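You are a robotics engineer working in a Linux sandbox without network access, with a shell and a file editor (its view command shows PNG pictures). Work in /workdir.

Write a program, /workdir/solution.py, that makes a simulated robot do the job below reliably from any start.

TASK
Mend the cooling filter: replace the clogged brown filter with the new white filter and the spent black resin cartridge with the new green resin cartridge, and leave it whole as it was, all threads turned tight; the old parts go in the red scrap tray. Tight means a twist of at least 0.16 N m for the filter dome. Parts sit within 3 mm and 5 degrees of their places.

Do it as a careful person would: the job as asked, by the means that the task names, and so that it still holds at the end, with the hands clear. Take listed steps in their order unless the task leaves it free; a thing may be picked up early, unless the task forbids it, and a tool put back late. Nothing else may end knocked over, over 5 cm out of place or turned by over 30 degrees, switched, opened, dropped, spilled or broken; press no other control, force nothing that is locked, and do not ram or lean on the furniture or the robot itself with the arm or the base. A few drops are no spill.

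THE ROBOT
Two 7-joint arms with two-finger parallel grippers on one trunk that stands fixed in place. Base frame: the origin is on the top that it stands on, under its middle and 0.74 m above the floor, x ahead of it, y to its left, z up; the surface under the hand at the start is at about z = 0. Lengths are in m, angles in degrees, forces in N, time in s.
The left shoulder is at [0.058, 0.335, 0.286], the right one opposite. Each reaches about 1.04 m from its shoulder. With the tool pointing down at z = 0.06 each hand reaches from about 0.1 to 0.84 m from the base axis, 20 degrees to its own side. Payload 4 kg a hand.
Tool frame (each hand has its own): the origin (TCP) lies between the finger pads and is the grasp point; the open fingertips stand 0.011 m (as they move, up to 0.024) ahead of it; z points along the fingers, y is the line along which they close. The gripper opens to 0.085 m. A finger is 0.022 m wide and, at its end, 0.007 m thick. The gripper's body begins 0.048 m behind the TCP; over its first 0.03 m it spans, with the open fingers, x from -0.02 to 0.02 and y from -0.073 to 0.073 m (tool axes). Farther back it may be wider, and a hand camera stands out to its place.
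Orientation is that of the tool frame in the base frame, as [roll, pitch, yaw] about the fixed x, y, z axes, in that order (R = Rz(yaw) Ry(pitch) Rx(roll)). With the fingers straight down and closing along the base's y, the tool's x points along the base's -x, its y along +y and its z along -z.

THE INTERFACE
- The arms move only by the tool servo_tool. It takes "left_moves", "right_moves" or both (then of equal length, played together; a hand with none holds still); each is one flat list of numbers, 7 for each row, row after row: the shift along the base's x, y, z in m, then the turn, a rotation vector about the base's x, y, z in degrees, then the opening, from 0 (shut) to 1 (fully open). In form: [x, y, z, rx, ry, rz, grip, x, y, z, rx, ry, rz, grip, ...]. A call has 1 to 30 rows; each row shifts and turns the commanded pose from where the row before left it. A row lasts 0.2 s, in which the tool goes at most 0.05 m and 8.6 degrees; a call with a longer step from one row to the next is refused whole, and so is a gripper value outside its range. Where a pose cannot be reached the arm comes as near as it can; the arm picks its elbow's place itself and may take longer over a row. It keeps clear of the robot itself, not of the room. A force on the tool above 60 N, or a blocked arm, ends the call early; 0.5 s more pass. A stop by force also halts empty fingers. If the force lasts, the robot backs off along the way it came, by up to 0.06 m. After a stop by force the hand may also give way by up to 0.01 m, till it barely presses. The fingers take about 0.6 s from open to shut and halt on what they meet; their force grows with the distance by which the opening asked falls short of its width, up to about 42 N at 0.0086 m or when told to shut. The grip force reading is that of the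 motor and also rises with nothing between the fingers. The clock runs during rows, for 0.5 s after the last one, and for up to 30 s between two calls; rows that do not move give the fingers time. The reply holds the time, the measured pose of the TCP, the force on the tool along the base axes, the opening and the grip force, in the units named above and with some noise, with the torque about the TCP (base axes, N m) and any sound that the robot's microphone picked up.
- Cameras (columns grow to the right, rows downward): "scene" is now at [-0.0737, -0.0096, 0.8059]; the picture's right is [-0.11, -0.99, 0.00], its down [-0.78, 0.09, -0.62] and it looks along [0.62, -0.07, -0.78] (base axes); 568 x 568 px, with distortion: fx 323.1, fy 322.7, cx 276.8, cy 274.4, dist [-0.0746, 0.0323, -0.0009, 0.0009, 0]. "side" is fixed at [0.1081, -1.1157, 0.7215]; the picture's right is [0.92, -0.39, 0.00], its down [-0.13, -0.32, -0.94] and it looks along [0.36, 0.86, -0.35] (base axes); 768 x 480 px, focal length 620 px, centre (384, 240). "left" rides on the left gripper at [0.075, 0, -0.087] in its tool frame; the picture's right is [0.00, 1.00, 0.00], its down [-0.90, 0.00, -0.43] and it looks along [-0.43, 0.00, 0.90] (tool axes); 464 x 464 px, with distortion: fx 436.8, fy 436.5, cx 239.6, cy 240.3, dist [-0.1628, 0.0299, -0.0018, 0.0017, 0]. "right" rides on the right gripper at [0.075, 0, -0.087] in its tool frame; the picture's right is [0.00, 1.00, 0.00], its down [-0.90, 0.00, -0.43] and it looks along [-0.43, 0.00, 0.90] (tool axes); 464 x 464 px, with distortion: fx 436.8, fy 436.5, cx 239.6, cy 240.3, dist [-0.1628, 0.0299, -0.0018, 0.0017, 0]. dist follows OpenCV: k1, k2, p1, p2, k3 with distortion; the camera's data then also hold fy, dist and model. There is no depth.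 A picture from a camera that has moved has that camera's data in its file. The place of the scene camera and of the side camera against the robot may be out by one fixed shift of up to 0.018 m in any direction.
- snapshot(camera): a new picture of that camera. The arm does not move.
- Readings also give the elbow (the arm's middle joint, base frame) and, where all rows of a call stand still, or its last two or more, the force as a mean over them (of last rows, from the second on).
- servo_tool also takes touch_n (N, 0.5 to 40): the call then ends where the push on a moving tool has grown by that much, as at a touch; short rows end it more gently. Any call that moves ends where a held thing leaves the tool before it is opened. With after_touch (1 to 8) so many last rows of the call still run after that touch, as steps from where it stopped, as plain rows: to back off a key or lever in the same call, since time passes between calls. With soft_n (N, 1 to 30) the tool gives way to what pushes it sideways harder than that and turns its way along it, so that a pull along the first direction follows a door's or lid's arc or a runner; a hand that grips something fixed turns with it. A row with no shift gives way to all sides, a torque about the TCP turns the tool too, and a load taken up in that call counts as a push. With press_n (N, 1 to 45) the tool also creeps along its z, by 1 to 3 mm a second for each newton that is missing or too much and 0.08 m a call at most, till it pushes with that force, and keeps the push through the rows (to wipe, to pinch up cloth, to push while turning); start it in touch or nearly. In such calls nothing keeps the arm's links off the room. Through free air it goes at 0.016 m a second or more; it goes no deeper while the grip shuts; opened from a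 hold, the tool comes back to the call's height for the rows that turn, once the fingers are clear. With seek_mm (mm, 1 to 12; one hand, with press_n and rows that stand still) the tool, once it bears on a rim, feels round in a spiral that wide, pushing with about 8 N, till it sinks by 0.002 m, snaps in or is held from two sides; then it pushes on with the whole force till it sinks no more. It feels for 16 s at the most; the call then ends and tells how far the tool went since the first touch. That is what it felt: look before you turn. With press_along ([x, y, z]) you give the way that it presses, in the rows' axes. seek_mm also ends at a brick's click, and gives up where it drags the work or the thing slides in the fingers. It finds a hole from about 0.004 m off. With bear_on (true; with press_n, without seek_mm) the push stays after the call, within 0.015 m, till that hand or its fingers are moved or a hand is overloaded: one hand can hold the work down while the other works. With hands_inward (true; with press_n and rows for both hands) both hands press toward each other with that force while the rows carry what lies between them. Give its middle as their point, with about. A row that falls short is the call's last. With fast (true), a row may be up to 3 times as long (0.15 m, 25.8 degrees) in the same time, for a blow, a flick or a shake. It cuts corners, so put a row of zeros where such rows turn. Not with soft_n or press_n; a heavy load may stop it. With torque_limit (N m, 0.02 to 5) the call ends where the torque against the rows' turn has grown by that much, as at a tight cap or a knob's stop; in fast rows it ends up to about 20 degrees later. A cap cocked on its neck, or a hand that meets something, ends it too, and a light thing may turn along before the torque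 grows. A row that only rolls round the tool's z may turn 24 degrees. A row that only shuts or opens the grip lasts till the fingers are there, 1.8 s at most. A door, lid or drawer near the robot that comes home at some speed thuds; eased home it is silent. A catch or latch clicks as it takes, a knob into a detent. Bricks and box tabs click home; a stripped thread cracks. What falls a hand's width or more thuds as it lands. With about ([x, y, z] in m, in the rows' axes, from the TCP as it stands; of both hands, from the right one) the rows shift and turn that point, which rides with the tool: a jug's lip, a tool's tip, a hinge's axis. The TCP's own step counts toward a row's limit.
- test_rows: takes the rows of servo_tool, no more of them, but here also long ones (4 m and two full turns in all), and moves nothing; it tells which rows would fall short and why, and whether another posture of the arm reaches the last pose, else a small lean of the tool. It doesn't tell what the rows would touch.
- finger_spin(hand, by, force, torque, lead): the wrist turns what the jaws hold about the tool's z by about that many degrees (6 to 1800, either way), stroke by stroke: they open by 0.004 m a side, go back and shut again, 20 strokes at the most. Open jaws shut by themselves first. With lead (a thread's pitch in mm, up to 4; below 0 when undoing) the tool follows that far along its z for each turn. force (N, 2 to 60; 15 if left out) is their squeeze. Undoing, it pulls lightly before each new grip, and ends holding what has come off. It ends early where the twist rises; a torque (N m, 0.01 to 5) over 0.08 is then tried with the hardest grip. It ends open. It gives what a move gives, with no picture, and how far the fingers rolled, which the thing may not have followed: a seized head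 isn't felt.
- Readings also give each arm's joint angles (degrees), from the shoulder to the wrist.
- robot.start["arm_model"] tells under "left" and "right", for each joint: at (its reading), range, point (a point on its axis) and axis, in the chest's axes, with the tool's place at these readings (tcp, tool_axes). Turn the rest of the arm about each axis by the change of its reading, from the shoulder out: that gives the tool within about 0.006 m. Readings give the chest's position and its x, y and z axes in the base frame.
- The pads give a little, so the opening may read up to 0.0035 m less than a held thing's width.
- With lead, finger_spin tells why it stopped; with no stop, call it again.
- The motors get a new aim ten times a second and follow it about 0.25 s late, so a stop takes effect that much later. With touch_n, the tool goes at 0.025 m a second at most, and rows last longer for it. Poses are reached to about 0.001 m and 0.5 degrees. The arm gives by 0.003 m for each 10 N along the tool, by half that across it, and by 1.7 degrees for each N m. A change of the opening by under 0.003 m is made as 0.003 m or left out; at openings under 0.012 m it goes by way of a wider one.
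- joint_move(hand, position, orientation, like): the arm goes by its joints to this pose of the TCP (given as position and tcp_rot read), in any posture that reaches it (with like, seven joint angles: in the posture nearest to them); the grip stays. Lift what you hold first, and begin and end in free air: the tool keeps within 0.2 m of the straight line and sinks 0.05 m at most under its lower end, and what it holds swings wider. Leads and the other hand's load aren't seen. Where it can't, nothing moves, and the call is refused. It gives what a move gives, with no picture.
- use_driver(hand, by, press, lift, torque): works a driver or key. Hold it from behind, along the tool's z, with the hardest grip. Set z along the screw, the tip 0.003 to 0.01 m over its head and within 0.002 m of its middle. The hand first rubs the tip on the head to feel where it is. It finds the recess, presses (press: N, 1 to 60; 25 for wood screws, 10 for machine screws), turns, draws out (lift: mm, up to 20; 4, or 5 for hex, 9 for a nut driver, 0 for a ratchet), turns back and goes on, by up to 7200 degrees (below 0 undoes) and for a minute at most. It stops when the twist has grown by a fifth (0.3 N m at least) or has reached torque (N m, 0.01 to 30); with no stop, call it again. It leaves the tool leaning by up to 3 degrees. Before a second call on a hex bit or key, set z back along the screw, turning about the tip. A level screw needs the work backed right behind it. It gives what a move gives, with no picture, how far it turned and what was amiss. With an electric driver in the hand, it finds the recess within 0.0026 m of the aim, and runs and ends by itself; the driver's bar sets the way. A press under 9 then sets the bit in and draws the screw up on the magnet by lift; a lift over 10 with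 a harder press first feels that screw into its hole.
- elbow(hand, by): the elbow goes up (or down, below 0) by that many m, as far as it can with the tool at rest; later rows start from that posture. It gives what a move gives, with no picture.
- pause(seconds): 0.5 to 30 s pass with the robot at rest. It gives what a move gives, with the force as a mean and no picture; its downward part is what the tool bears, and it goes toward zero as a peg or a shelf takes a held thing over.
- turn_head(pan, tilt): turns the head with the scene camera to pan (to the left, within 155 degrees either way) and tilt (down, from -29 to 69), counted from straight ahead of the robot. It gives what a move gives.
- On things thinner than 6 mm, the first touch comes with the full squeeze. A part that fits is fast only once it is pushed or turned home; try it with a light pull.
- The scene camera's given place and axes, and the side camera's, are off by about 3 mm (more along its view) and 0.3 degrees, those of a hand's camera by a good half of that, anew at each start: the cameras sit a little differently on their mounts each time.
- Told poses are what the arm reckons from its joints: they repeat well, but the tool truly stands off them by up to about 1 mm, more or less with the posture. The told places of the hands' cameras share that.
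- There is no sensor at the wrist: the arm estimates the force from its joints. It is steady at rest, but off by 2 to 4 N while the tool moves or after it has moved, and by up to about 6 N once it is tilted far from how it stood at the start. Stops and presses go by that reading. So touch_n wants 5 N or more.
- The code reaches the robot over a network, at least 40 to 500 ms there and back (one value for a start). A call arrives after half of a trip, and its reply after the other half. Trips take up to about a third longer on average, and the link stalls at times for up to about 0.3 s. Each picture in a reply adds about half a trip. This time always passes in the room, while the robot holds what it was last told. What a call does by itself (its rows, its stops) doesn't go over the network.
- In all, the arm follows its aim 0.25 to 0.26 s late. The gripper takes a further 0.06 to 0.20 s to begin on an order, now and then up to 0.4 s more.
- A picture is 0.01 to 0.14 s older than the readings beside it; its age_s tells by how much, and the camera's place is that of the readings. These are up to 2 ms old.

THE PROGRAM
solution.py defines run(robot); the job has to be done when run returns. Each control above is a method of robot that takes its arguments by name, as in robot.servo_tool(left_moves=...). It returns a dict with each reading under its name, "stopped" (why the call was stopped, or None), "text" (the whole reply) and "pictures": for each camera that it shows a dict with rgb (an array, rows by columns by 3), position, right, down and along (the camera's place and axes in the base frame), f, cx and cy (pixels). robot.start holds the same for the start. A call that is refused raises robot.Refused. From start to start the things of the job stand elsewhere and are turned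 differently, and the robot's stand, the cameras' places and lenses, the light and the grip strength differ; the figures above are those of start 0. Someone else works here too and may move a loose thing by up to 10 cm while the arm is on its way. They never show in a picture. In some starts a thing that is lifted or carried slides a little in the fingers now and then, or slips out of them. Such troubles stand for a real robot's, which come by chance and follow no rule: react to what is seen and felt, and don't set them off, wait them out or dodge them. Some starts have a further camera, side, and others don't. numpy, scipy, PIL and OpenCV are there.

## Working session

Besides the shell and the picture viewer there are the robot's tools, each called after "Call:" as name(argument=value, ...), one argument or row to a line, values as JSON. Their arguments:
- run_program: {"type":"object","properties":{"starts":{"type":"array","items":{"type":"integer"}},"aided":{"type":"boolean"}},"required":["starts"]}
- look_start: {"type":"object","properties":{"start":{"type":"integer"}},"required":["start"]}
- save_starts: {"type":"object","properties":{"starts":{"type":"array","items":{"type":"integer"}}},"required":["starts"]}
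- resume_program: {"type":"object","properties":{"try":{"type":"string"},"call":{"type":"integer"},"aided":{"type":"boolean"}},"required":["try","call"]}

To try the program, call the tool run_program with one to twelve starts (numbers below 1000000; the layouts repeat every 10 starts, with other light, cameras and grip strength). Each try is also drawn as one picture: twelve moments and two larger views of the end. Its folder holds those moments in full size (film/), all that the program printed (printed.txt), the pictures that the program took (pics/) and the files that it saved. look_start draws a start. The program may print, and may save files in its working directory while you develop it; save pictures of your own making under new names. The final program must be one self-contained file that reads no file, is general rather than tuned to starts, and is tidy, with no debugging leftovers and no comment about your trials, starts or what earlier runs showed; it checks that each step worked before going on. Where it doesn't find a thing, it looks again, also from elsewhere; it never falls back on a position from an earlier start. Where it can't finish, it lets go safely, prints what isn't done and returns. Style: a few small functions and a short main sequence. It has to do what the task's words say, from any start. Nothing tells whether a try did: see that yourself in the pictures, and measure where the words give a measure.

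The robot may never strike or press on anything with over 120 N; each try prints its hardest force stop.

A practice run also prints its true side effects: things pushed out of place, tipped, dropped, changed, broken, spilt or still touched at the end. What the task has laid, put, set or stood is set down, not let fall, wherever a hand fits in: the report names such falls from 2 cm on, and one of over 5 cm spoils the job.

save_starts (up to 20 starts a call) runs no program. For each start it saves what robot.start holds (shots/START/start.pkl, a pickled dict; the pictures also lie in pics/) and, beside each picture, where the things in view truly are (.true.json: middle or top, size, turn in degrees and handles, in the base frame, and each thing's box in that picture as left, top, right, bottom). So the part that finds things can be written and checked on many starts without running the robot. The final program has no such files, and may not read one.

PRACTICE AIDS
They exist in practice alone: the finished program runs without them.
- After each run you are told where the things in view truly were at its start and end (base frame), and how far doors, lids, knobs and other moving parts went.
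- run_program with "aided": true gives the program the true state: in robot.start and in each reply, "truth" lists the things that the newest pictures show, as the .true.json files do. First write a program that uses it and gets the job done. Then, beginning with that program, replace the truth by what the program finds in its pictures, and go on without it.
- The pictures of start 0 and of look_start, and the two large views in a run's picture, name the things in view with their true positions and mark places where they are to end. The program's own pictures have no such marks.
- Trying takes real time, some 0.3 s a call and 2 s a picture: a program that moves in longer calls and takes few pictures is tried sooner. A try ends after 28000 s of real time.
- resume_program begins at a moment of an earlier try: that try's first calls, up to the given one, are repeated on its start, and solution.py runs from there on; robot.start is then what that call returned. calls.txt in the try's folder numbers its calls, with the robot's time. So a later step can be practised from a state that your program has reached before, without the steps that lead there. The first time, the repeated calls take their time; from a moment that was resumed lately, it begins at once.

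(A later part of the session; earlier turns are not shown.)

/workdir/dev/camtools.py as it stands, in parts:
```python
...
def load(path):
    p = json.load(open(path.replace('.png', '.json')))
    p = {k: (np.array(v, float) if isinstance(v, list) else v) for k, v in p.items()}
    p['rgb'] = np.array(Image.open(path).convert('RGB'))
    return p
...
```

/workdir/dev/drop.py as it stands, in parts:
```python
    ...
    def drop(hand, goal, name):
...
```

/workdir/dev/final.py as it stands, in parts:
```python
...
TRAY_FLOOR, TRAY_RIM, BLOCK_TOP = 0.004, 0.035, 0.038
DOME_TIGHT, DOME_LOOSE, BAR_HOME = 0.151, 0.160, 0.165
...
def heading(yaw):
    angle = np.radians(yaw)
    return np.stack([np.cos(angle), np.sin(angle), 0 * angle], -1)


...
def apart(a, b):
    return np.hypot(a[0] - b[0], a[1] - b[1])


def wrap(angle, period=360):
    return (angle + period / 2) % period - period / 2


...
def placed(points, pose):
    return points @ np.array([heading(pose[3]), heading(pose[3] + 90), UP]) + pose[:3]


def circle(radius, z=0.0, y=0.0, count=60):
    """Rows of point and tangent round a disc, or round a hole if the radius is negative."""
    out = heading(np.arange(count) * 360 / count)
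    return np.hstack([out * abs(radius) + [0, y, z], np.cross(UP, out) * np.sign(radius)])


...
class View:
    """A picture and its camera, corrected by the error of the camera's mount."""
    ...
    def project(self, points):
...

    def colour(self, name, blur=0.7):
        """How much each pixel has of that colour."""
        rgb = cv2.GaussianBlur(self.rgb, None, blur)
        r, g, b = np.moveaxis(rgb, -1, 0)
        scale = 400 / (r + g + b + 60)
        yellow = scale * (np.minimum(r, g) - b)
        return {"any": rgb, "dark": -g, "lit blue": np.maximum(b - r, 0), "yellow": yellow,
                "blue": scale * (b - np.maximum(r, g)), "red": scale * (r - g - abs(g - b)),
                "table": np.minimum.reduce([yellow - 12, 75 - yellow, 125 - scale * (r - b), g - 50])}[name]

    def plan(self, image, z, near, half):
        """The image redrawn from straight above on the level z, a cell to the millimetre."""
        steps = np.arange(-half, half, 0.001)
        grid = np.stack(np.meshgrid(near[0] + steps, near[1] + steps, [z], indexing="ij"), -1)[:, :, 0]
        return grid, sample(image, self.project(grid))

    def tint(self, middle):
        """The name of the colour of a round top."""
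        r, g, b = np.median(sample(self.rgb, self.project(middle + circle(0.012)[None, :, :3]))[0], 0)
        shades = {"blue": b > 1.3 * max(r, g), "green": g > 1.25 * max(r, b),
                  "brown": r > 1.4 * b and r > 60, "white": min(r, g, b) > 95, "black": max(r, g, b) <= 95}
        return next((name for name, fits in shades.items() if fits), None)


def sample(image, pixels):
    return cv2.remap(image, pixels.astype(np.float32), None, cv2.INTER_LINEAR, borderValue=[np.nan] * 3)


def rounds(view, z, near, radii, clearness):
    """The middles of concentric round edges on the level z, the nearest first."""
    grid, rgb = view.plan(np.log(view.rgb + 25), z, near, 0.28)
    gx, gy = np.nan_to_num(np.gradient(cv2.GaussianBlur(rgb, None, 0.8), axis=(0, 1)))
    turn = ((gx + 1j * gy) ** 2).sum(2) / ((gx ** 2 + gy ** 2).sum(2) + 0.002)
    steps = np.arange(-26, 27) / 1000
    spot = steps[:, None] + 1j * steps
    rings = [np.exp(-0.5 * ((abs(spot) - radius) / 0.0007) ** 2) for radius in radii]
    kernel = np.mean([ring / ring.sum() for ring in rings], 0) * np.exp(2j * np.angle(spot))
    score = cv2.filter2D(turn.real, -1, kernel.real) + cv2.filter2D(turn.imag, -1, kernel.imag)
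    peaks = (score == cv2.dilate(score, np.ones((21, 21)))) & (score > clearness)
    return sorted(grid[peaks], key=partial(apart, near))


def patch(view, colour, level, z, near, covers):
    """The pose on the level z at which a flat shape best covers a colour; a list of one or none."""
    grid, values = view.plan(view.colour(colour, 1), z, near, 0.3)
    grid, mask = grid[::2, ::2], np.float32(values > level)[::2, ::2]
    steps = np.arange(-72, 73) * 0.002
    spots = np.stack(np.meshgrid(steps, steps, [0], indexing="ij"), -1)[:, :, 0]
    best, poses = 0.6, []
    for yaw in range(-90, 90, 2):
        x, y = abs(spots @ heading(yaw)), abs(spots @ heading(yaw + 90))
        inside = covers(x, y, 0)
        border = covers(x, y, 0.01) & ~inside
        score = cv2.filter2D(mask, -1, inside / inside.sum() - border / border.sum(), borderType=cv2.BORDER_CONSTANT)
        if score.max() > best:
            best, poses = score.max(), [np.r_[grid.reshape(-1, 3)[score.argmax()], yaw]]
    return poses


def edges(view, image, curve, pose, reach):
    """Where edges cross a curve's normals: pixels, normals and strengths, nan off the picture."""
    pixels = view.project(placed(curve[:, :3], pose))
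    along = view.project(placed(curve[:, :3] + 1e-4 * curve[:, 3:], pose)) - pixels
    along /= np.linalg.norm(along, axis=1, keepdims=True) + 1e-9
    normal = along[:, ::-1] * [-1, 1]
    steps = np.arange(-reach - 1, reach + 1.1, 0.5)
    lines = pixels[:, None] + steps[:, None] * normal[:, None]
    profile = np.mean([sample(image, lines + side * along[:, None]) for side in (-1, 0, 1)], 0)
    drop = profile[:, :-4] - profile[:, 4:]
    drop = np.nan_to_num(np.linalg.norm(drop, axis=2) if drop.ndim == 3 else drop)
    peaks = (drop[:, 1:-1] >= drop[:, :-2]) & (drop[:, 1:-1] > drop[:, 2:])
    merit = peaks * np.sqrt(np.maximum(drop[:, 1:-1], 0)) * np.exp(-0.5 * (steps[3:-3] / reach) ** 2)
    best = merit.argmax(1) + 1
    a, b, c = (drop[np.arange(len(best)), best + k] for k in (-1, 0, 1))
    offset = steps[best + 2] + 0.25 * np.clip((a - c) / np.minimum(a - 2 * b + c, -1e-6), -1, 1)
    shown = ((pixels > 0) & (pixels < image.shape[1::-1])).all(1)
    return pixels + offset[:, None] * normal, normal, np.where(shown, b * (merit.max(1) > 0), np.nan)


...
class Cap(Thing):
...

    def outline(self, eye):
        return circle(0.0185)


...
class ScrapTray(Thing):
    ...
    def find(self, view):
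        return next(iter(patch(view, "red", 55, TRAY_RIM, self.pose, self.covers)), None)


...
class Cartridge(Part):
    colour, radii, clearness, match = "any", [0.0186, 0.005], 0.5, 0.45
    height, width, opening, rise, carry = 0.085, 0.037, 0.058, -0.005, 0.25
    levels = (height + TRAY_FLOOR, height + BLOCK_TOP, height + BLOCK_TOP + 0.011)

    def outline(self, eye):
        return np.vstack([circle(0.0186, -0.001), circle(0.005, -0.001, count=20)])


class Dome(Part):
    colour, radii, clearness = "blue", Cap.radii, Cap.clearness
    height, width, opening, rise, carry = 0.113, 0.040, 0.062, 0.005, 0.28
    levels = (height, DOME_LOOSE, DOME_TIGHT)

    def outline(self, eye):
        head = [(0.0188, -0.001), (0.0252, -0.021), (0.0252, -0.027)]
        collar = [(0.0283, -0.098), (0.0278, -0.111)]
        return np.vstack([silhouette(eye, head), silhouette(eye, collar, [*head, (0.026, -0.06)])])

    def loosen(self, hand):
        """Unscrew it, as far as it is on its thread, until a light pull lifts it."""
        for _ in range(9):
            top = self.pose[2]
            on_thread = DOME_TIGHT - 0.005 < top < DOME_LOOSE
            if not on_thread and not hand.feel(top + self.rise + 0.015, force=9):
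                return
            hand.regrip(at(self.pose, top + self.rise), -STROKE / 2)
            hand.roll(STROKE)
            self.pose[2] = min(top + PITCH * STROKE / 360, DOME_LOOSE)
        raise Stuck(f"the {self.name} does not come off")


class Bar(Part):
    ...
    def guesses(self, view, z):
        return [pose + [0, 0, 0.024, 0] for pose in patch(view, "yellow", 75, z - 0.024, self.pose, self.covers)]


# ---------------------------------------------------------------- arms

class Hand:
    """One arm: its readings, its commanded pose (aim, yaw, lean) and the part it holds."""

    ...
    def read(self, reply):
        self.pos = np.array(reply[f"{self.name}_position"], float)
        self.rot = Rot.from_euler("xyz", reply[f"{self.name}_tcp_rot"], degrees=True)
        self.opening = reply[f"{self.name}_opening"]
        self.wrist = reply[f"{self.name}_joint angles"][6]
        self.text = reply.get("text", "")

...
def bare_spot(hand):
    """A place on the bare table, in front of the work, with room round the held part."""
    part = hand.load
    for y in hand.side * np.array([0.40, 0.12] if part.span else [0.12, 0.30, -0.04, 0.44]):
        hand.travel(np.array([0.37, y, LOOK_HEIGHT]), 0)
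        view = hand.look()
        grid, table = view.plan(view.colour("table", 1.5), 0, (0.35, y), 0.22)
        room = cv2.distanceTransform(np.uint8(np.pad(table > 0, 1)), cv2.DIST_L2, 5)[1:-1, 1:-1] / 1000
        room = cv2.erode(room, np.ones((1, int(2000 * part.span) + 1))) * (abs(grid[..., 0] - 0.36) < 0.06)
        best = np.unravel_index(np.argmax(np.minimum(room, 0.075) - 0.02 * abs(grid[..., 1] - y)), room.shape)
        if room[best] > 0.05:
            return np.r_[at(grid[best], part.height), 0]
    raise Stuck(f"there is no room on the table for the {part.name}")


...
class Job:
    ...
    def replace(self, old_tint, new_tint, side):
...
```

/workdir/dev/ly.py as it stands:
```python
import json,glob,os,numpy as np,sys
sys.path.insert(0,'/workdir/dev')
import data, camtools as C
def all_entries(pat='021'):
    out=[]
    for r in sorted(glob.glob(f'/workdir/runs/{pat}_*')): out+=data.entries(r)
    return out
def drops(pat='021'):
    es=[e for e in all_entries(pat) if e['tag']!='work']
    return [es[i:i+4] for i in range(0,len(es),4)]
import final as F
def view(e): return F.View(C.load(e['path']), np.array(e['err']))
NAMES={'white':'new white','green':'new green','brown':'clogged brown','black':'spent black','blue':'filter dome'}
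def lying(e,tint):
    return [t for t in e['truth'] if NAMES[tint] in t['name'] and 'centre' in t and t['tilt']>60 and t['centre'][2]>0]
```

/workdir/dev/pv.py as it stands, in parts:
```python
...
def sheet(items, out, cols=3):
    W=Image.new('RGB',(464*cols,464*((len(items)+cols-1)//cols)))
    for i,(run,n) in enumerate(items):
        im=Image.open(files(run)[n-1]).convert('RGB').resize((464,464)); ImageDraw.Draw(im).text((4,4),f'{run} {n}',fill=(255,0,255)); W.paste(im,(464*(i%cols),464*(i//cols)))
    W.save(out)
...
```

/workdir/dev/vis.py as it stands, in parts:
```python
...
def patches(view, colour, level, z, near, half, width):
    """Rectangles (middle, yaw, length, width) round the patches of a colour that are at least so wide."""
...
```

```bash
cd /workdir/dev && cp final.py final_v2.py && python3 - <<'E'
s=open('final.py').read()
def rep(a,b,n=1):
    global s
    assert s.count(a)>=1,a
    assert n is None or s.count(a)==n,(a,s.count(a))
    s=s.replace(a,b)
def between(a,b,new):
    global s
    i=s.index(a); j=s.index(b,i); s=s[:i]+new+s[j:]

between('    def colour(self, name, blur=0.7):','    def tint(self, middle):','''    def colour(self, name, blur=0.7):
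        """How much each pixel has of that colour; above 0 it counts as that colour."""
        rgb = cv2.GaussianBlur(self.rgb, None, blur)
        r, g, b = np.moveaxis(rgb, -1, 0)
        most, least, scale = rgb.max(2), rgb.min(2), 400 / (r + g + b + 60)
        yellow = scale * (np.minimum(r, g) - b)
        tests = {"any": [rgb], "dark": [-g], "lit blue": [np.maximum(b - r, 0)], "yellow": [yellow - 75],
                 "blue": [scale * (b - np.maximum(r, g)) - 35], "red": [scale * (r - g - abs(g - b)) - 55],
                 "green": [g - 1.25 * np.maximum(r, b)], "brown": [120 - r, r - 1.5 * b, g - 0.4 * r],
                 "white": [least - 90, least - 0.8 * most], "black": [100 - most, least - 0.7 * most + 3],
                 "table": [yellow - 12, 75 - yellow, 125 - scale * (r - b), g - 50]}
        return np.minimum.reduce(tests[name])

    def plan(self, image, z):
        """The image redrawn from straight above on the level z, a cell to the millimetre."""
        middle = self.eye + self.axes[:, 2] * (z - self.eye[2]) / self.axes[2, 2]
        steps = np.arange(-0.3, 0.3, 0.001)
        grid = np.stack(np.meshgrid(middle[0] + steps, middle[1] + steps, [z], indexing="ij"), -1)[:, :, 0]
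        return grid, sample(image, self.project(grid))

''')
rep('view.plan(np.log(view.rgb + 25), z, near, 0.28)','view.plan(np.log(view.rgb + 25), z)')
rep('''    peaks = (score == cv2.dilate(score, np.ones((21, 21)))) & (score > clearness)
    return sorted(grid[peaks], key=partial(apart, near))''','''    return sorted(grid[peaks(score, clearness)], key=partial(apart, near))''')
rep('''def rounds(view''','''def peaks(score, least):
    return (score == cv2.dilate(score, np.ones((21, 21)))) & (score > least)


def rounds(view''')
rep('''    peaks = (drop[:, 1:-1] >= drop[:, :-2]) & (drop[:, 1:-1] > drop[:, 2:])
    merit = peaks * np.sqrt''','''    crests = (drop[:, 1:-1] >= drop[:, :-2]) & (drop[:, 1:-1] > drop[:, 2:])
    merit = crests * np.sqrt''')
between('def patch(view','def edges(','''def patches(view, colour, z, covers, least=0.6):
    """The poses on the level z at which a flat shape covers a colour, the best first."""
    grid, values = view.plan(view.colour(colour, 1), z)
    grid, mask = grid[::2, ::2], np.float32(values > 0)[::2, ::2]
    steps, yaws, scores = np.arange(-72, 73) * 0.002, np.arange(-90, 90, 2), []
    spots = np.stack(np.meshgrid(steps, steps, [0], indexing="ij"), -1)[:, :, 0]
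    for yaw in yaws:
        x, y = abs(spots @ heading(yaw)), abs(spots @ heading(yaw + 90))
        inside = covers(x, y, 0)
        border = covers(x, y, 0.01) & ~inside
        scores.append(cv2.filter2D(mask, -1, inside / inside.sum() - border / border.sum(), borderType=cv2.BORDER_CONSTANT))
    score, poses = np.max(scores, 0), np.dstack([grid, yaws[np.argmax(scores, 0)]])
    found = peaks(score, least)
    return list(poses[found][np.argsort(-score[found])[:4]])


''')
rep('patch(view, "red", 55, TRAY_RIM, self.pose, self.covers)','patches(view, "red", TRAY_RIM, self.covers)')
rep('patch(view, "yellow", 75, z - 0.024, self.pose, self.covers)','patches(view, "yellow", z - 0.024, self.covers)')
rep('''view.plan(view.colour("table", 1.5), 0, (0.35, y), 0.22)''','''view.plan(view.colour("table", 1.5), 0)''')

rep('''    def outline(self, eye):
        return np.vstack([circle(0.0186, -0.001), circle(0.005, -0.001, count=20)])
''','''    drums, ends = [(0.0183, 0, 0.085)], (0, 0.0425)

    def outline(self, eye):
        return np.vstack([circle(0.0186, -0.001), circle(0.005, -0.001, count=20)])
'''.replace("    drums","    drums",1))
s=s.replace('''height + BLOCK_TOP + 0.011)

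    drums''','''height + BLOCK_TOP + 0.011)
    drums''')
rep('''    levels = (height, DOME_LOOSE, DOME_TIGHT)
''','''    levels = (height, DOME_LOOSE, DOME_TIGHT)
    drums, ends = [(0.0195, 0, 0.021), (0.0252, 0.021, 0.097), (0.028, 0.097, 0.113)], (0.034, 0.0565)
''')
rep('''

# ---------------------------------------------------------------- arms
''','''

class Fallen(Thing):
    """A round part that lies on its side. Its yaw points from its top to its foot."""
    colour, match = "any", 0.55

    def __init__(self, part):
        super().__init__(part.name, part.pose, part.tint)
        self.part, self.radius = part, max(drum[0] for drum in part.drums)

    def outline(self, eye):
        rows = []
        for radius, start, end in self.part.drums:
            angles = np.arctan2(eye[2], eye[1]) + np.arccos(radius / np.hypot(*eye[1:])) * np.linspace(-1, 1, 16)
            rim = radius * np.column_stack([np.cos(angles), np.sin(angles)])
            rows += [[x, y, z, 1, 0, 0] for x in np.arange(start + 0.002, end - 0.001, 0.002) for y, z in rim[[0, -1]]]
            rows += [[x, y, z, 0, -z / radius, y / radius] for x in (start, end) for y, z in rim[2:-2]
                     if x in (0, self.part.height)]
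        return np.array(rows)

    def covers(self, x, y, margin):
        inner, outer = self.part.ends
        return (x > inner - margin) & (x < outer + margin) & (y < 0.9 * self.radius + margin)

    def find(self, view):
        guesses = [np.r_[middle[:3] - self.part.height / 2 * heading(yaw), yaw]
                   for middle in patches(view, self.tint, self.radius + TRAY_FLOOR, self.covers, 0.4)
                   for yaw in (middle[3], middle[3] + 180)]
        fits = [fit([view], self, guess, [0.005, 0.005, 0.01, 5], 0.006) for guess in guesses]
        pose, match = max(fits, key=lambda found: found[1], default=(None, 0))
        return pose if match > self.match else None


# ---------------------------------------------------------------- arms
''')
open('final.py','w').write(s)
E
cat > t13.py <<'E'
import ly,numpy as np,pickle,sys
from multiprocessing import Pool
F=ly.F
Q=[]
_fit=F.fit
def fit(*a,**k):
    r=_fit(*a,**k); Q.append(r); return r
F.fit=fit
def one(a):
    e,tint=a
    v=ly.view(e); part=(F.Dome if tint=='blue' else F.Cartridge)(tint,[0.4,0,0.1,0],tint)
    f=F.Fallen(part); f.match=0; Q.clear(); p=f.find(v)
    q=max([x[1] for x in Q],default=0)
    ts=ly.lying(e,tint)
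    vis=[]
    for t in ts:
        u=v.project(np.array(t['centre']))
        vis.append((t,u,35<u[0]<430 and 35<u[1]<275))
    err=None
    if p is not None and ts:
        c=p[:3]+part.height/2*F.heading(p[3]); err=min((c-t['centre'] for t in ts),key=np.linalg.norm)
    return dict(path=e['path'],err_cam=e['err'],tint=tint,pose=p,q=q,err=err,vis=any(x[2] for x in vis),tag=e['tag'],tilts=[x[0]['tilt'] for x in vis if x[2]],all=[(x[0].tolist(),x[1]) for x in Q])
if __name__=='__main__':
    D=ly.drops()
    jobs=[(e,t) for d in D for e in d for t in ly.NAMES]
    with Pool(8) as P: R=P.map(one,jobs,8)
    pickle.dump(R,open('/tmp/t13.pkl','wb'))
    for tint in ly.NAMES:
        r=[x for x in R if x['tint']==tint]
        good=[x for x in r if x['err'] is not None and np.hypot(*x['err'][:2])<0.01]
        bad=[x for x in r if x['pose'] is not None and not any(x is g for g in good)]
        vis=[x for x in r if x['vis']]
        print(tint,'visible',len(vis),'found',sum(any(x is g for g in good) for x in vis),'q good',np.percentile([x['q'] for x in good if x['vis']],[0,5,10,25,50]).round(2),'false',len(bad),np.sort([x['q'] for x in bad])[-6:].round(2))
        E=np.array([x['err'] for x in good if x['vis']]); print('   err xy',np.percentile(np.hypot(E[:,0],E[:,1]),[50,90,100]).round(4),'z',np.percentile(E[:,2],[0,10,50,90,100]).round(4))
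E
nproc; time OMP_NUM_THREADS=1 OPENCV_FOR_THREADS_NUM=1 python3 t13.py
```

```text
2
white visible 47 found 42 q good [0.74 0.84 0.86 0.92 0.98] false 199 [0.82 0.84 0.86 0.87 0.89 0.95]
   err xy [0.0008 0.0021 0.0093] z [-0.0029 -0.0015 -0.0003  0.0011  0.0013]
green visible 43 found 39 q good [0.6  0.71 0.72 0.79 0.91] false 90 [0.73 0.73 0.75 0.77 0.79 0.96]
   err xy [0.0019 0.0064 0.0099] z [-0.044  -0.0058 -0.0018  0.0009  0.0097]
brown visible 43 found 32 q good [0.48 0.58 0.61 0.81 0.91] false 216 [0.63 0.67 0.68 0.71 0.73 0.74]
   err xy [0.0018 0.0059 0.0085] z [-0.0074 -0.0034 -0.0014  0.0041  0.0075]
black visible 29 found 22 q good [0.57 0.64 0.65 0.72 0.89] false 223 [0.65 0.72 0.73 0.73 0.79 0.8 ]
   err xy [0.0016 0.0031 0.0069] z [-0.0068 -0.0057 -0.0034 -0.0008  0.006 ]
blue visible 102 found 96 q good [0.39 0.58 0.64 0.72 0.79] false 18 [0.56 0.56 0.56 0.65 0.67 0.68]
   err xy [0.0027 0.0054 0.0098] z [-0.0143 -0.0047  0.0046  0.0066  0.0076]
real	8m12.657s
user	14m17.264s
sys	0m17.760s
```

```bash
cd /workdir/dev && cat > v13.py <<'E'
import ly,numpy as np,pickle,sys,data,cv2
F=ly.F
R=pickle.load(open('/tmp/t13.pkl','rb'))
def ok(x): return x['err'] is not None and np.hypot(*x['err'][:2])<0.01
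def img(x):
    v=F.View(ly.C.load(x['path']),np.array(x['err_cam'])); im=v.rgb.astype(np.uint8).copy()
    if x['pose'] is not None:
        part=(F.Dome if x['tint']=='blue' else F.Cartridge)('',[0,0,0,0],x['tint']); f=F.Fallen(part); p=x['pose']
        c=f.outline(F.placed(v.eye-p[:3],np.r_[0,0,0,-p[3]]))
        for u in v.project(F.placed(c[:,:3],p)): cv2.circle(im,tuple(int(round(k)) for k in u),1,(255,0,255),-1)
    return im
def show(xs,out): data.sheet([img(x) for x in xs],[f"{x['path'].split('/')[3][4:]} {x['tint']} q{x['q']:.2f} z{x['pose'][2] if x['pose'] is not None else 0:.3f}" for x in xs],out,6,0.5)
if __name__=='__main__':
    xs=[]
    for t in ly.NAMES: xs+=sorted([x for x in R if x['tint']==t and x['pose'] is not None and not ok(x)],key=lambda x:-x['q'])[:6]
    show(xs,'/tmp/v.png')
    show([x for x in R if x['vis'] and not ok(x)][:36],'/tmp/v2.png')
E
python3 v13.py
```

```text
(no output)
```

View /tmp/v.png

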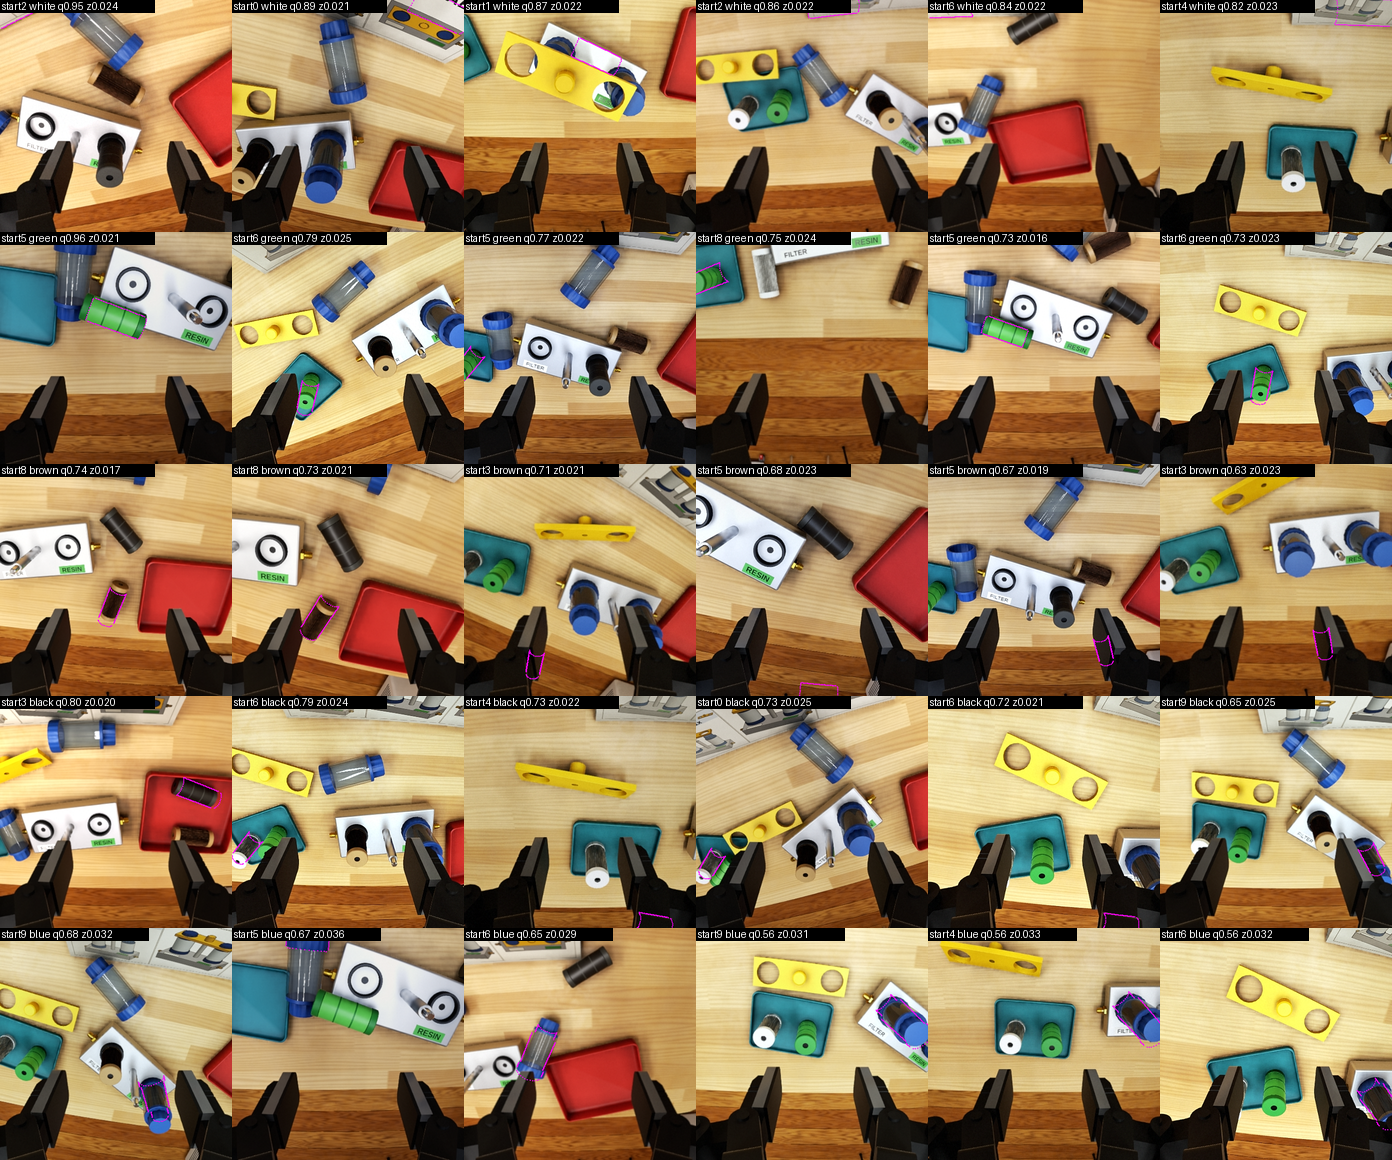

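View /tmp/v2.png

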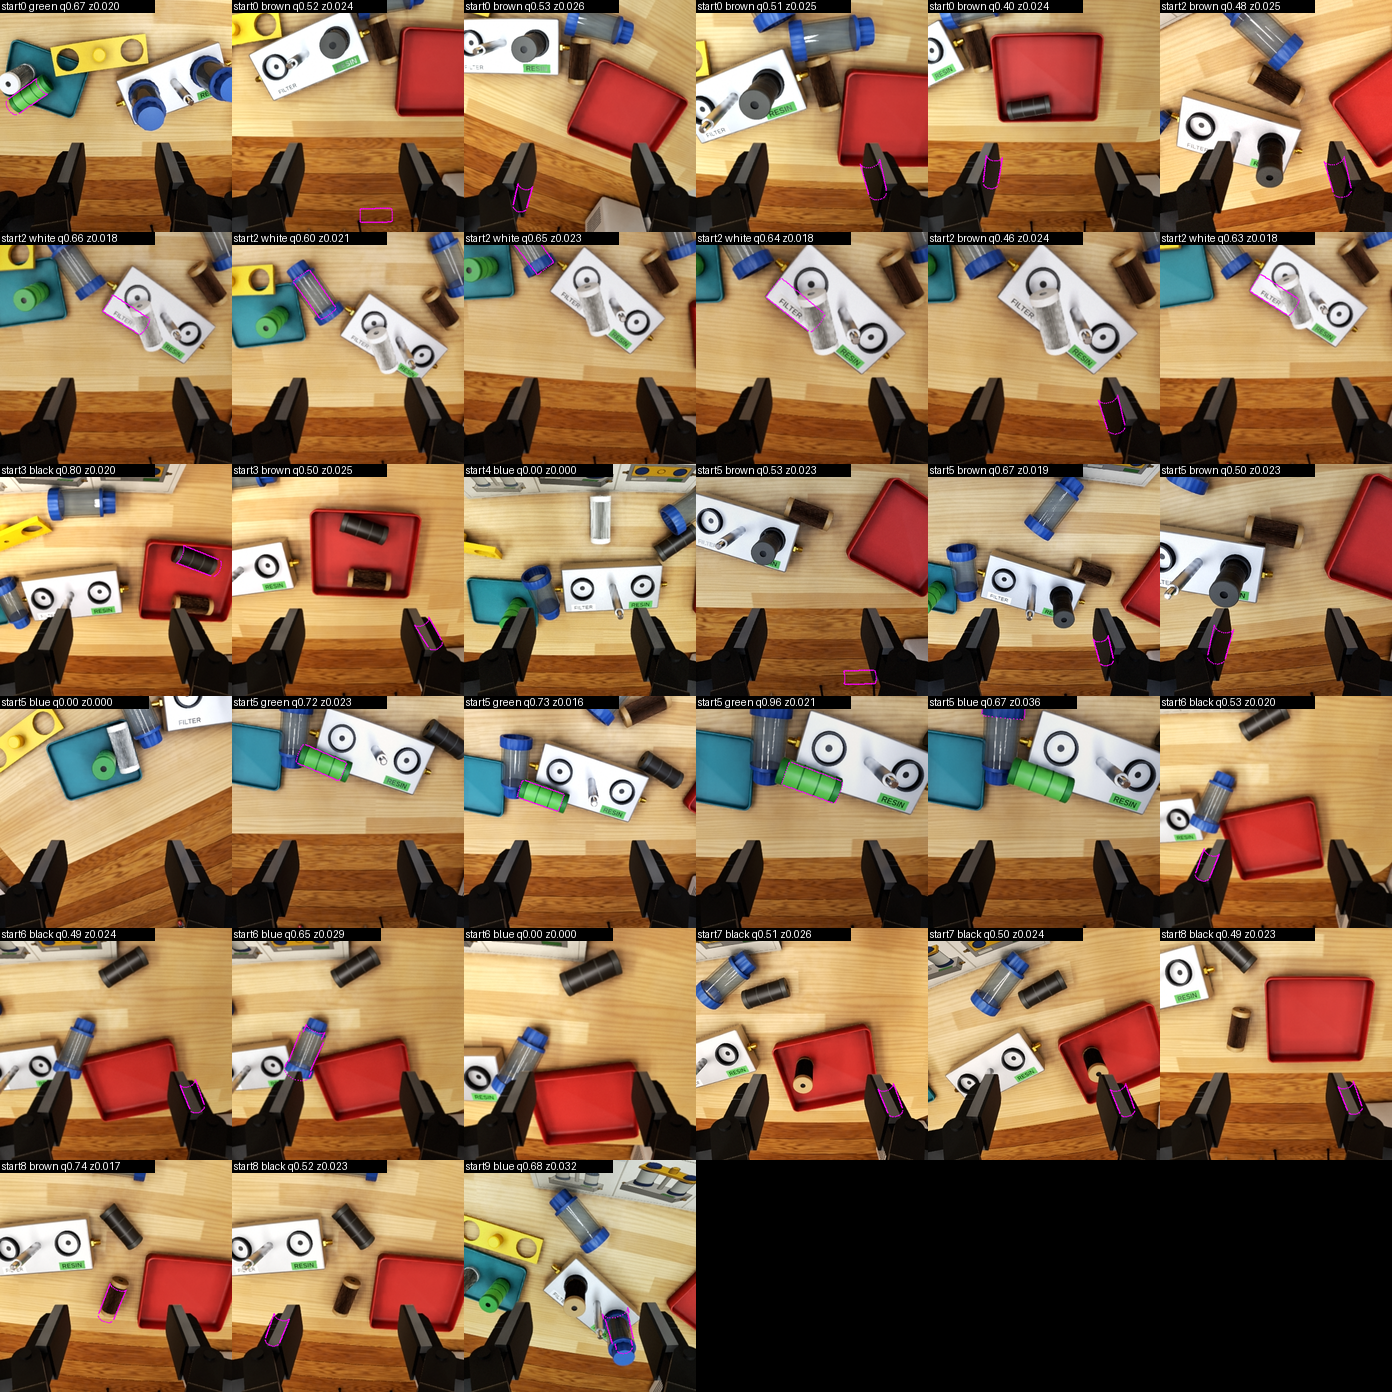

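```bash
cd /workdir/dev && cat > ed.py <<'E'
class Ed:
    def __init__(s,path): s.path=path; s.s=open(path).read()
    def rep(s,a,b,n=1):
        assert s.s.count(a)==n,(a,s.s.count(a)); s.s=s.s.replace(a,b)
    def between(s,a,b,new):
        i=s.s.index(a); j=s.s.index(b,i); s.s=s.s[:i]+new+s.s[j:]
    def save(s): open(s.path,'w').write(s.s)
E
python3 - <<'E'
from ed import Ed
e=Ed('final.py')
e.between('def patches(view','def edges(','''def patches(view, colour, z, covers, least=0.6):
    """The poses on the level z at which a flat shape covers a colour, the best first."""
    grid, values = view.plan(view.colour(colour, 1), z)
    grid, mask = grid[::2, ::2], np.float32(values > 0)[::2, ::2]
    steps, yaws, scores = np.arange(-72, 73) * 0.002, np.arange(-90, 90, 2), []
    spots = np.stack(np.meshgrid(steps, steps, [0], indexing="ij"), -1)[:, :, 0]
    for yaw in yaws:
        x, y = abs(spots @ heading(yaw)), abs(spots @ heading(yaw + 90))
        inside = covers(x, y, 0)
        border = covers(x, y, 0.01) & ~inside
        scores.append(cv2.filter2D(mask, -1, inside / inside.sum() - border / border.sum(), borderType=cv2.BORDER_CONSTANT))
    score, poses = np.max(scores, 0), np.dstack([grid, yaws[np.argmax(scores, 0)]])
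    found = peaks(score, least)
    return list(poses[found][np.argsort(-score[found])])


''')
e.rep('''"white": [least - 90, least - 0.8 * most], "black": [100 - most, least - 0.7 * most + 3],''','''"white": [least - 90, least - 0.8 * most], "black": [110 - most, least - 0.6 * most + 3],''')
e.rep('''"brown": [120 - r, r - 1.5 * b, g - 0.4 * r],''','''"brown": [100 - r, r - 1.7 * b, g - 0.4 * r],''')
e.rep('''    def colour(self, name''','''    def shows(self, points):
        """Whether they all lie in the part of the picture that the fingers leave free."""
        pixels = self.project(points) / self.rgb.shape[1::-1]
        return np.all((pixels > 0) & (pixels < [1, 0.65]))

    def colour(self, name''')
e.between('class Fallen(Thing):','# ---------------------------------------------------------------- arms','''class Fallen(Thing):
    """A round part that lies on its side. Its pose is its middle, and the yaw from its top to its foot."""
    colour, match = "any", 0.6

    def __init__(self, part):
        super().__init__(part.name, part.pose, part.tint)
        self.part = part

    def outline(self, eye):
        half, rows = self.part.height / 2, []
        for radius, start, end in self.part.drums:
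            angles = np.arctan2(eye[2], eye[1]) + np.arccos(radius / np.hypot(*eye[1:])) * np.linspace(-1, 1, 20)
            rim = radius * np.column_stack([np.cos(angles), np.sin(angles)])
            rows += [[x - half, y, z, 1, 0, 0] for x in np.arange(start + 0.002, end - 0.001, 0.002) for y, z in rim[[0, -1]]]
            rows += [[x - half, y, z, 0, -z / radius, y / radius] for x in (start, end) for y, z in rim[2:-2] if x in (0, 2 * half)]
        return np.array(rows)

    def covers(self, x, y, margin):
        inner, outer = self.part.tinted
        return (x > inner - margin) & (x < outer + margin) & (y < 0.48 * self.part.girth + margin)

    def find(self, view):
        ends = np.outer([-0.5, 0.5], [self.part.height, 0, 0])
        guesses = [guess + [0, 0, 0, turn] for floor in (0, BLOCK_TOP)
                   for guess in patches(view, self.tint, floor + self.part.girth / 2, self.covers, 0.35)
                   for turn in (0, 180) if view.shows(placed(ends, guess))]
        fits = [fit([view], self, guess, [0.005, 0.005, 0.01, 5], 0.006) for guess in guesses]
        pose, match = max(fits, key=lambda found: found[1], default=(None, 0))
        return pose if match > self.match else None


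''')
e.rep('    drums, ends = [(0.0183, 0, 0.085)], (0, 0.0425)\n','    girth, inset, tinted, drums = 0.037, 0.012, (-1, 0.04), [(0.0183, 0, 0.085)]\n')
e.rep('    drums, ends = [(0.0195, 0, 0.021), (0.0252, 0.021, 0.097), (0.028, 0.097, 0.113)], (0.034, 0.0565)\n','''    girth, inset, tinted = 0.051, 0.042, (0.034, 0.0565)
    drums = [(0.0198, 0, 0.021), (0.0255, 0.021, 0.097), (0.0285, 0.097, 0.113)]
''')
e.save()
e=Ed('t13.py')
e.rep("c=p[:3]+part.height/2*F.heading(p[3])","c=p[:3]")
e.rep("35<u[0]<430 and 35<u[1]<275","50<u[0]<415 and 50<u[1]<250")
e.rep("jobs=[(e,t) for d in D for e in d for t in ly.NAMES]","jobs=[(e,t) for i,d in enumerate(D) for k,e in enumerate(d) for j,t in enumerate(ly.NAMES) if t==e['tag'].replace('dome','blue') or (i+k+j)%4==0]")
e.rep("Pool(8)","Pool(2)")
e.save()
E
time OMP_NUM_THREADS=1 OPENCV_FOR_THREADS_NUM=1 python3 t13.py; python3 v13.py
```

```text
white visible 37 found 31 q good [0.75 0.77 0.8  0.86 0.98] false 54 [0.78 0.8  0.81 0.84 0.86 0.88]
   err xy [0.0009 0.0085 0.0099] z [-0.0084 -0.0034 -0.0004  0.0008  0.0073]
green visible 25 found 23 q good [0.61 0.7  0.71 0.82 0.89] false 21 [0.57 0.61 0.61 0.67 0.69 0.9 ]
   err xy [0.002  0.0061 0.0083] z [-0.0106 -0.0084 -0.0035 -0.0002  0.0241]
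brown visible 26 found 18 q good [0.52 0.73 0.78 0.86 0.94] false 15 [0.79 0.79 0.81 0.83 0.85 0.86]
   err xy [0.0016 0.0068 0.0095] z [-0.0043 -0.0036 -0.0026  0.0003  0.0375]
black visible 22 found 21 q good [0.73 0.74 0.83 0.86 0.92] false 29 [0.57 0.59 0.59 0.6  0.61 0.81]
   err xy [0.0022 0.0073 0.0098] z [-0.0114 -0.0108 -0.0065 -0.0026 -0.0017]
blue visible 67 found 60 q good [0.58 0.62 0.63 0.69 0.79] false 27 [0.57 0.57 0.6  0.68 0.69 0.69]
   err xy [0.0019 0.006  0.0096] z [-0.0191 -0.0106 -0.0009  0.0013  0.0349]
real	3m53.686s
user	7m32.088s
sys	0m8.321s
```

View /tmp/v.png

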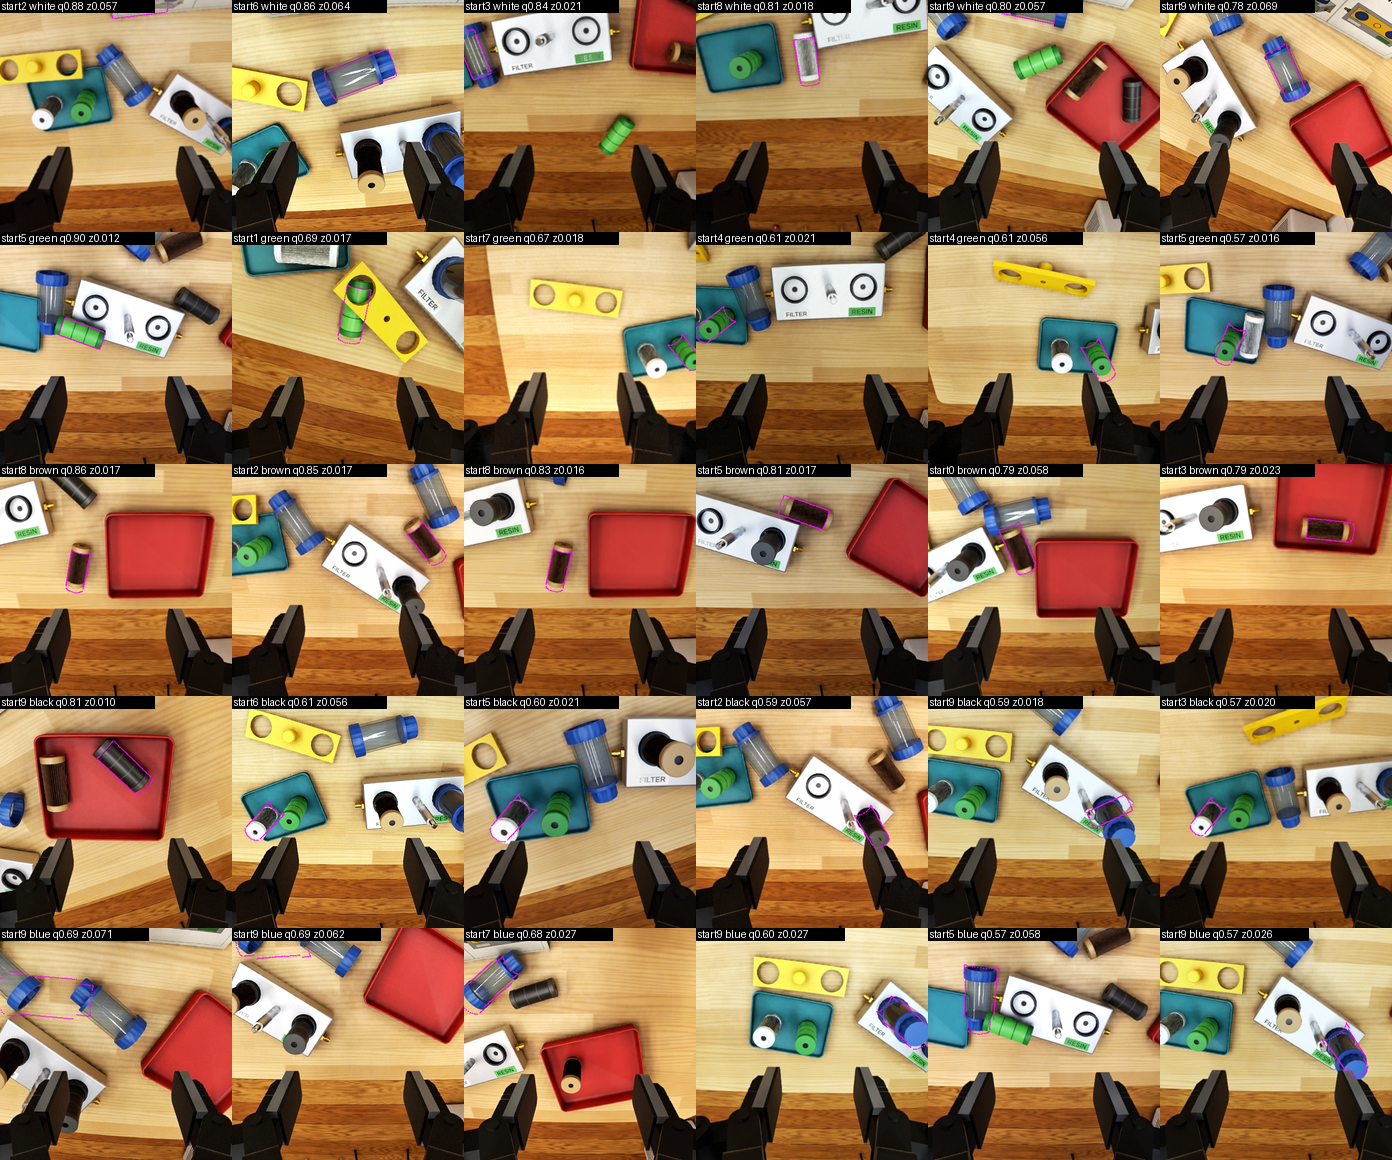

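View /tmp/v2.png

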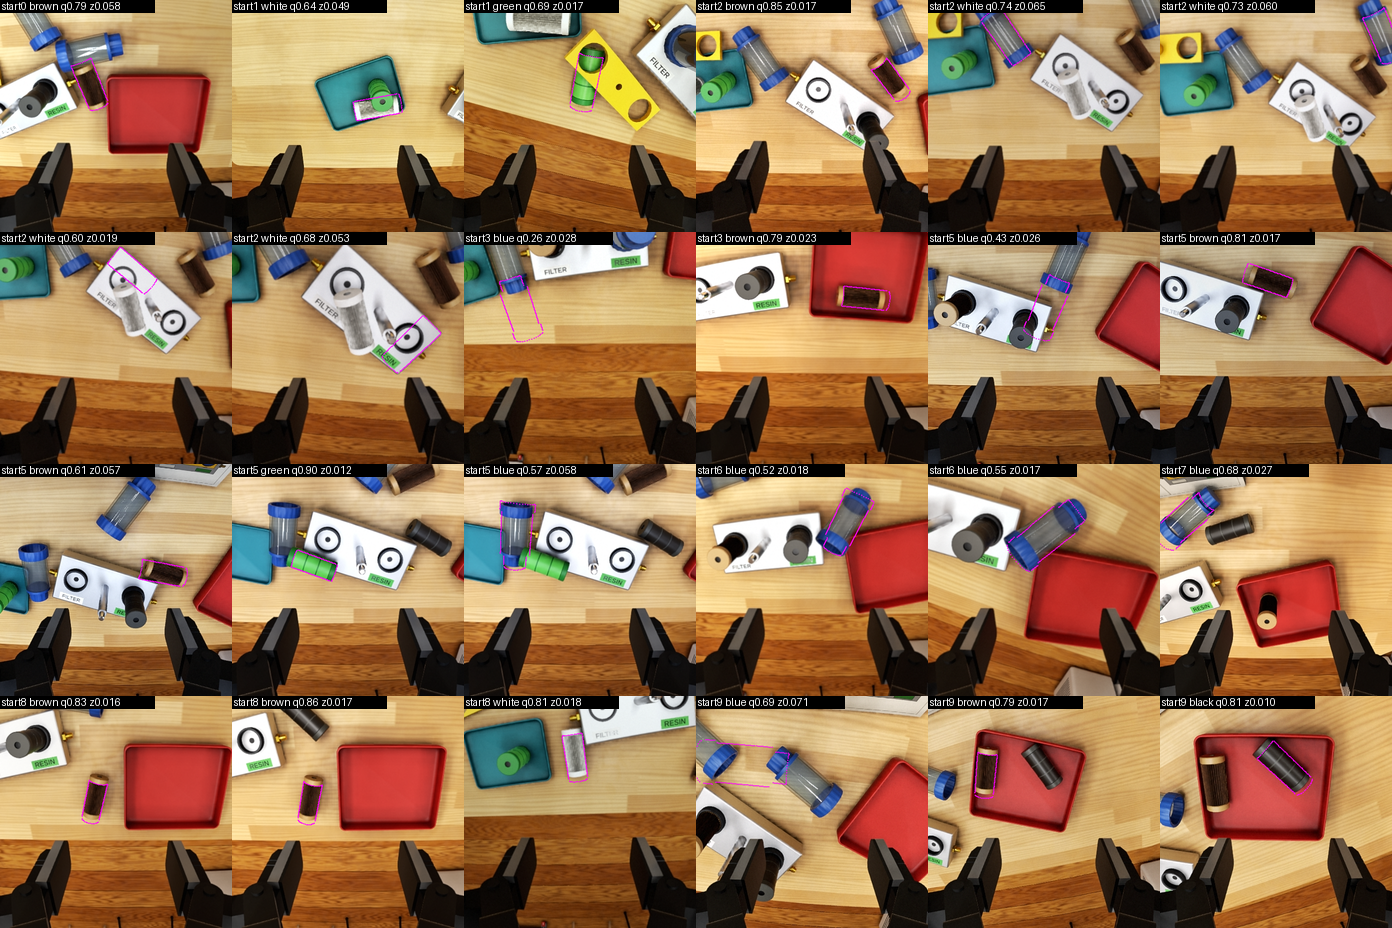

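```bash
cd /workdir/dev && python3 - <<'E'
from ed import Ed
e=Ed('final.py')
e.rep("border = covers(x, y, 0.01) & ~inside","border = (covers(x, y, 0.01) > 0) & (inside == 0)")
e.between('''    def covers(self, x, y, margin):
        inner, outer''','        fits = [fit([view], self, guess, [0.005, 0.005, 0.01, 5]','''    def covers(self, x, y, margin):
        middle, reach = self.part.tinted
        return np.maximum(reach + margin - abs(x - middle), 0) * (y < 0.48 * self.part.girth + margin)

    def find(self, view):
        ends = np.outer([-0.5, 0.5], [self.part.height, 0, 0])
        guesses = [guess + [0, 0, 0, turn] for guess in patches(view, self.tint, 0.6 * self.part.girth, self.covers, 0.45)
                   for turn in (0, 180) if view.shows(placed(ends, guess))]
''')
e.rep("(-1, 0.04)","(0, 0.055)"); e.rep("(0.034, 0.0565)","(0.045, 0.018)")
e.save()
E
time OMP_NUM_THREADS=1 OPENCV_FOR_THREADS_NUM=1 python3 t13.py; python3 v13.py; python3 - <<'E'
import v13,numpy as np
F=v13.F
xs=[]
for x in v13.R:
    if x['tint']=='blue' and v13.ok(x) and x['vis']:
        o=[q for p,q in x['all'] if F.apart(p,x['pose'])<0.02 and abs(F.wrap(p[3]-x['pose'][3]))>90]
        x['m']=x['q']-max(o,default=0); xs.append(x)
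xs.sort(key=lambda x:x['m']); print(np.round([x['m'] for x in xs],2))
v13.show(xs[:12]+[x for x in v13.R if x['vis'] and not v13.ok(x)][:18],'/tmp/v2.png')
E
```

```text
white visible 37 found 29 q good [0.66 0.73 0.82 0.87 0.96] false 53 [0.73 0.75 0.78 0.81 0.84 0.85]
   err xy [0.0009 0.0093 0.0099] z [-0.0039 -0.0023 -0.      0.001   0.0046]
green visible 25 found 21 q good [0.59 0.62 0.64 0.8  0.89] false 21 [0.65 0.65 0.67 0.67 0.68 0.96]
   err xy [0.0025 0.0093 0.0099] z [-0.0315 -0.0075 -0.0023  0.003   0.0102]
brown visible 26 found 24 q good [0.53 0.56 0.62 0.89 0.93] false 7 [0.38 0.41 0.44 0.45 0.79 0.85]
   err xy [0.0012 0.0029 0.0081] z [-0.004  -0.003  -0.0013  0.0029  0.0061]
black visible 22 found 20 q good [0.66 0.69 0.69 0.73 0.87] false 21 [0.52 0.52 0.54 0.55 0.76 0.78]
   err xy [0.0014 0.0024 0.0082] z [-0.0059 -0.005  -0.0025  0.0001  0.0006]
blue visible 67 found 65 q good [0.47 0.6  0.62 0.71 0.78] false 3 [0.52 0.52 0.56]
   err xy [0.0021 0.0053 0.0077] z [-0.0185 -0.0053  0.0002  0.0024  0.0032]
[0.   0.01 0.01 0.01 0.01 0.01 0.02 0.02 0.02 0.02 0.03 0.03 0.04 0.04
 0.04 0.04 0.04 0.04 0.04 0.05 0.06 0.07 0.07 0.07 0.08 0.08 0.09 0.09
 0.1  0.11 0.11 0.11 0.11 0.12 0.12 0.12 0.12 0.13 0.14 0.14 0.14 0.14
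 0.14 0.15 0.16 0.16 0.17 0.17 0.18 0.18 0.19 0.2  0.22 0.22 0.22 0.22
 0.25 0.26 0.27 0.28 0.28 0.28 0.29 0.3  0.33]
real	1m55.170s
user	3m41.924s
sys	0m4.511s
```

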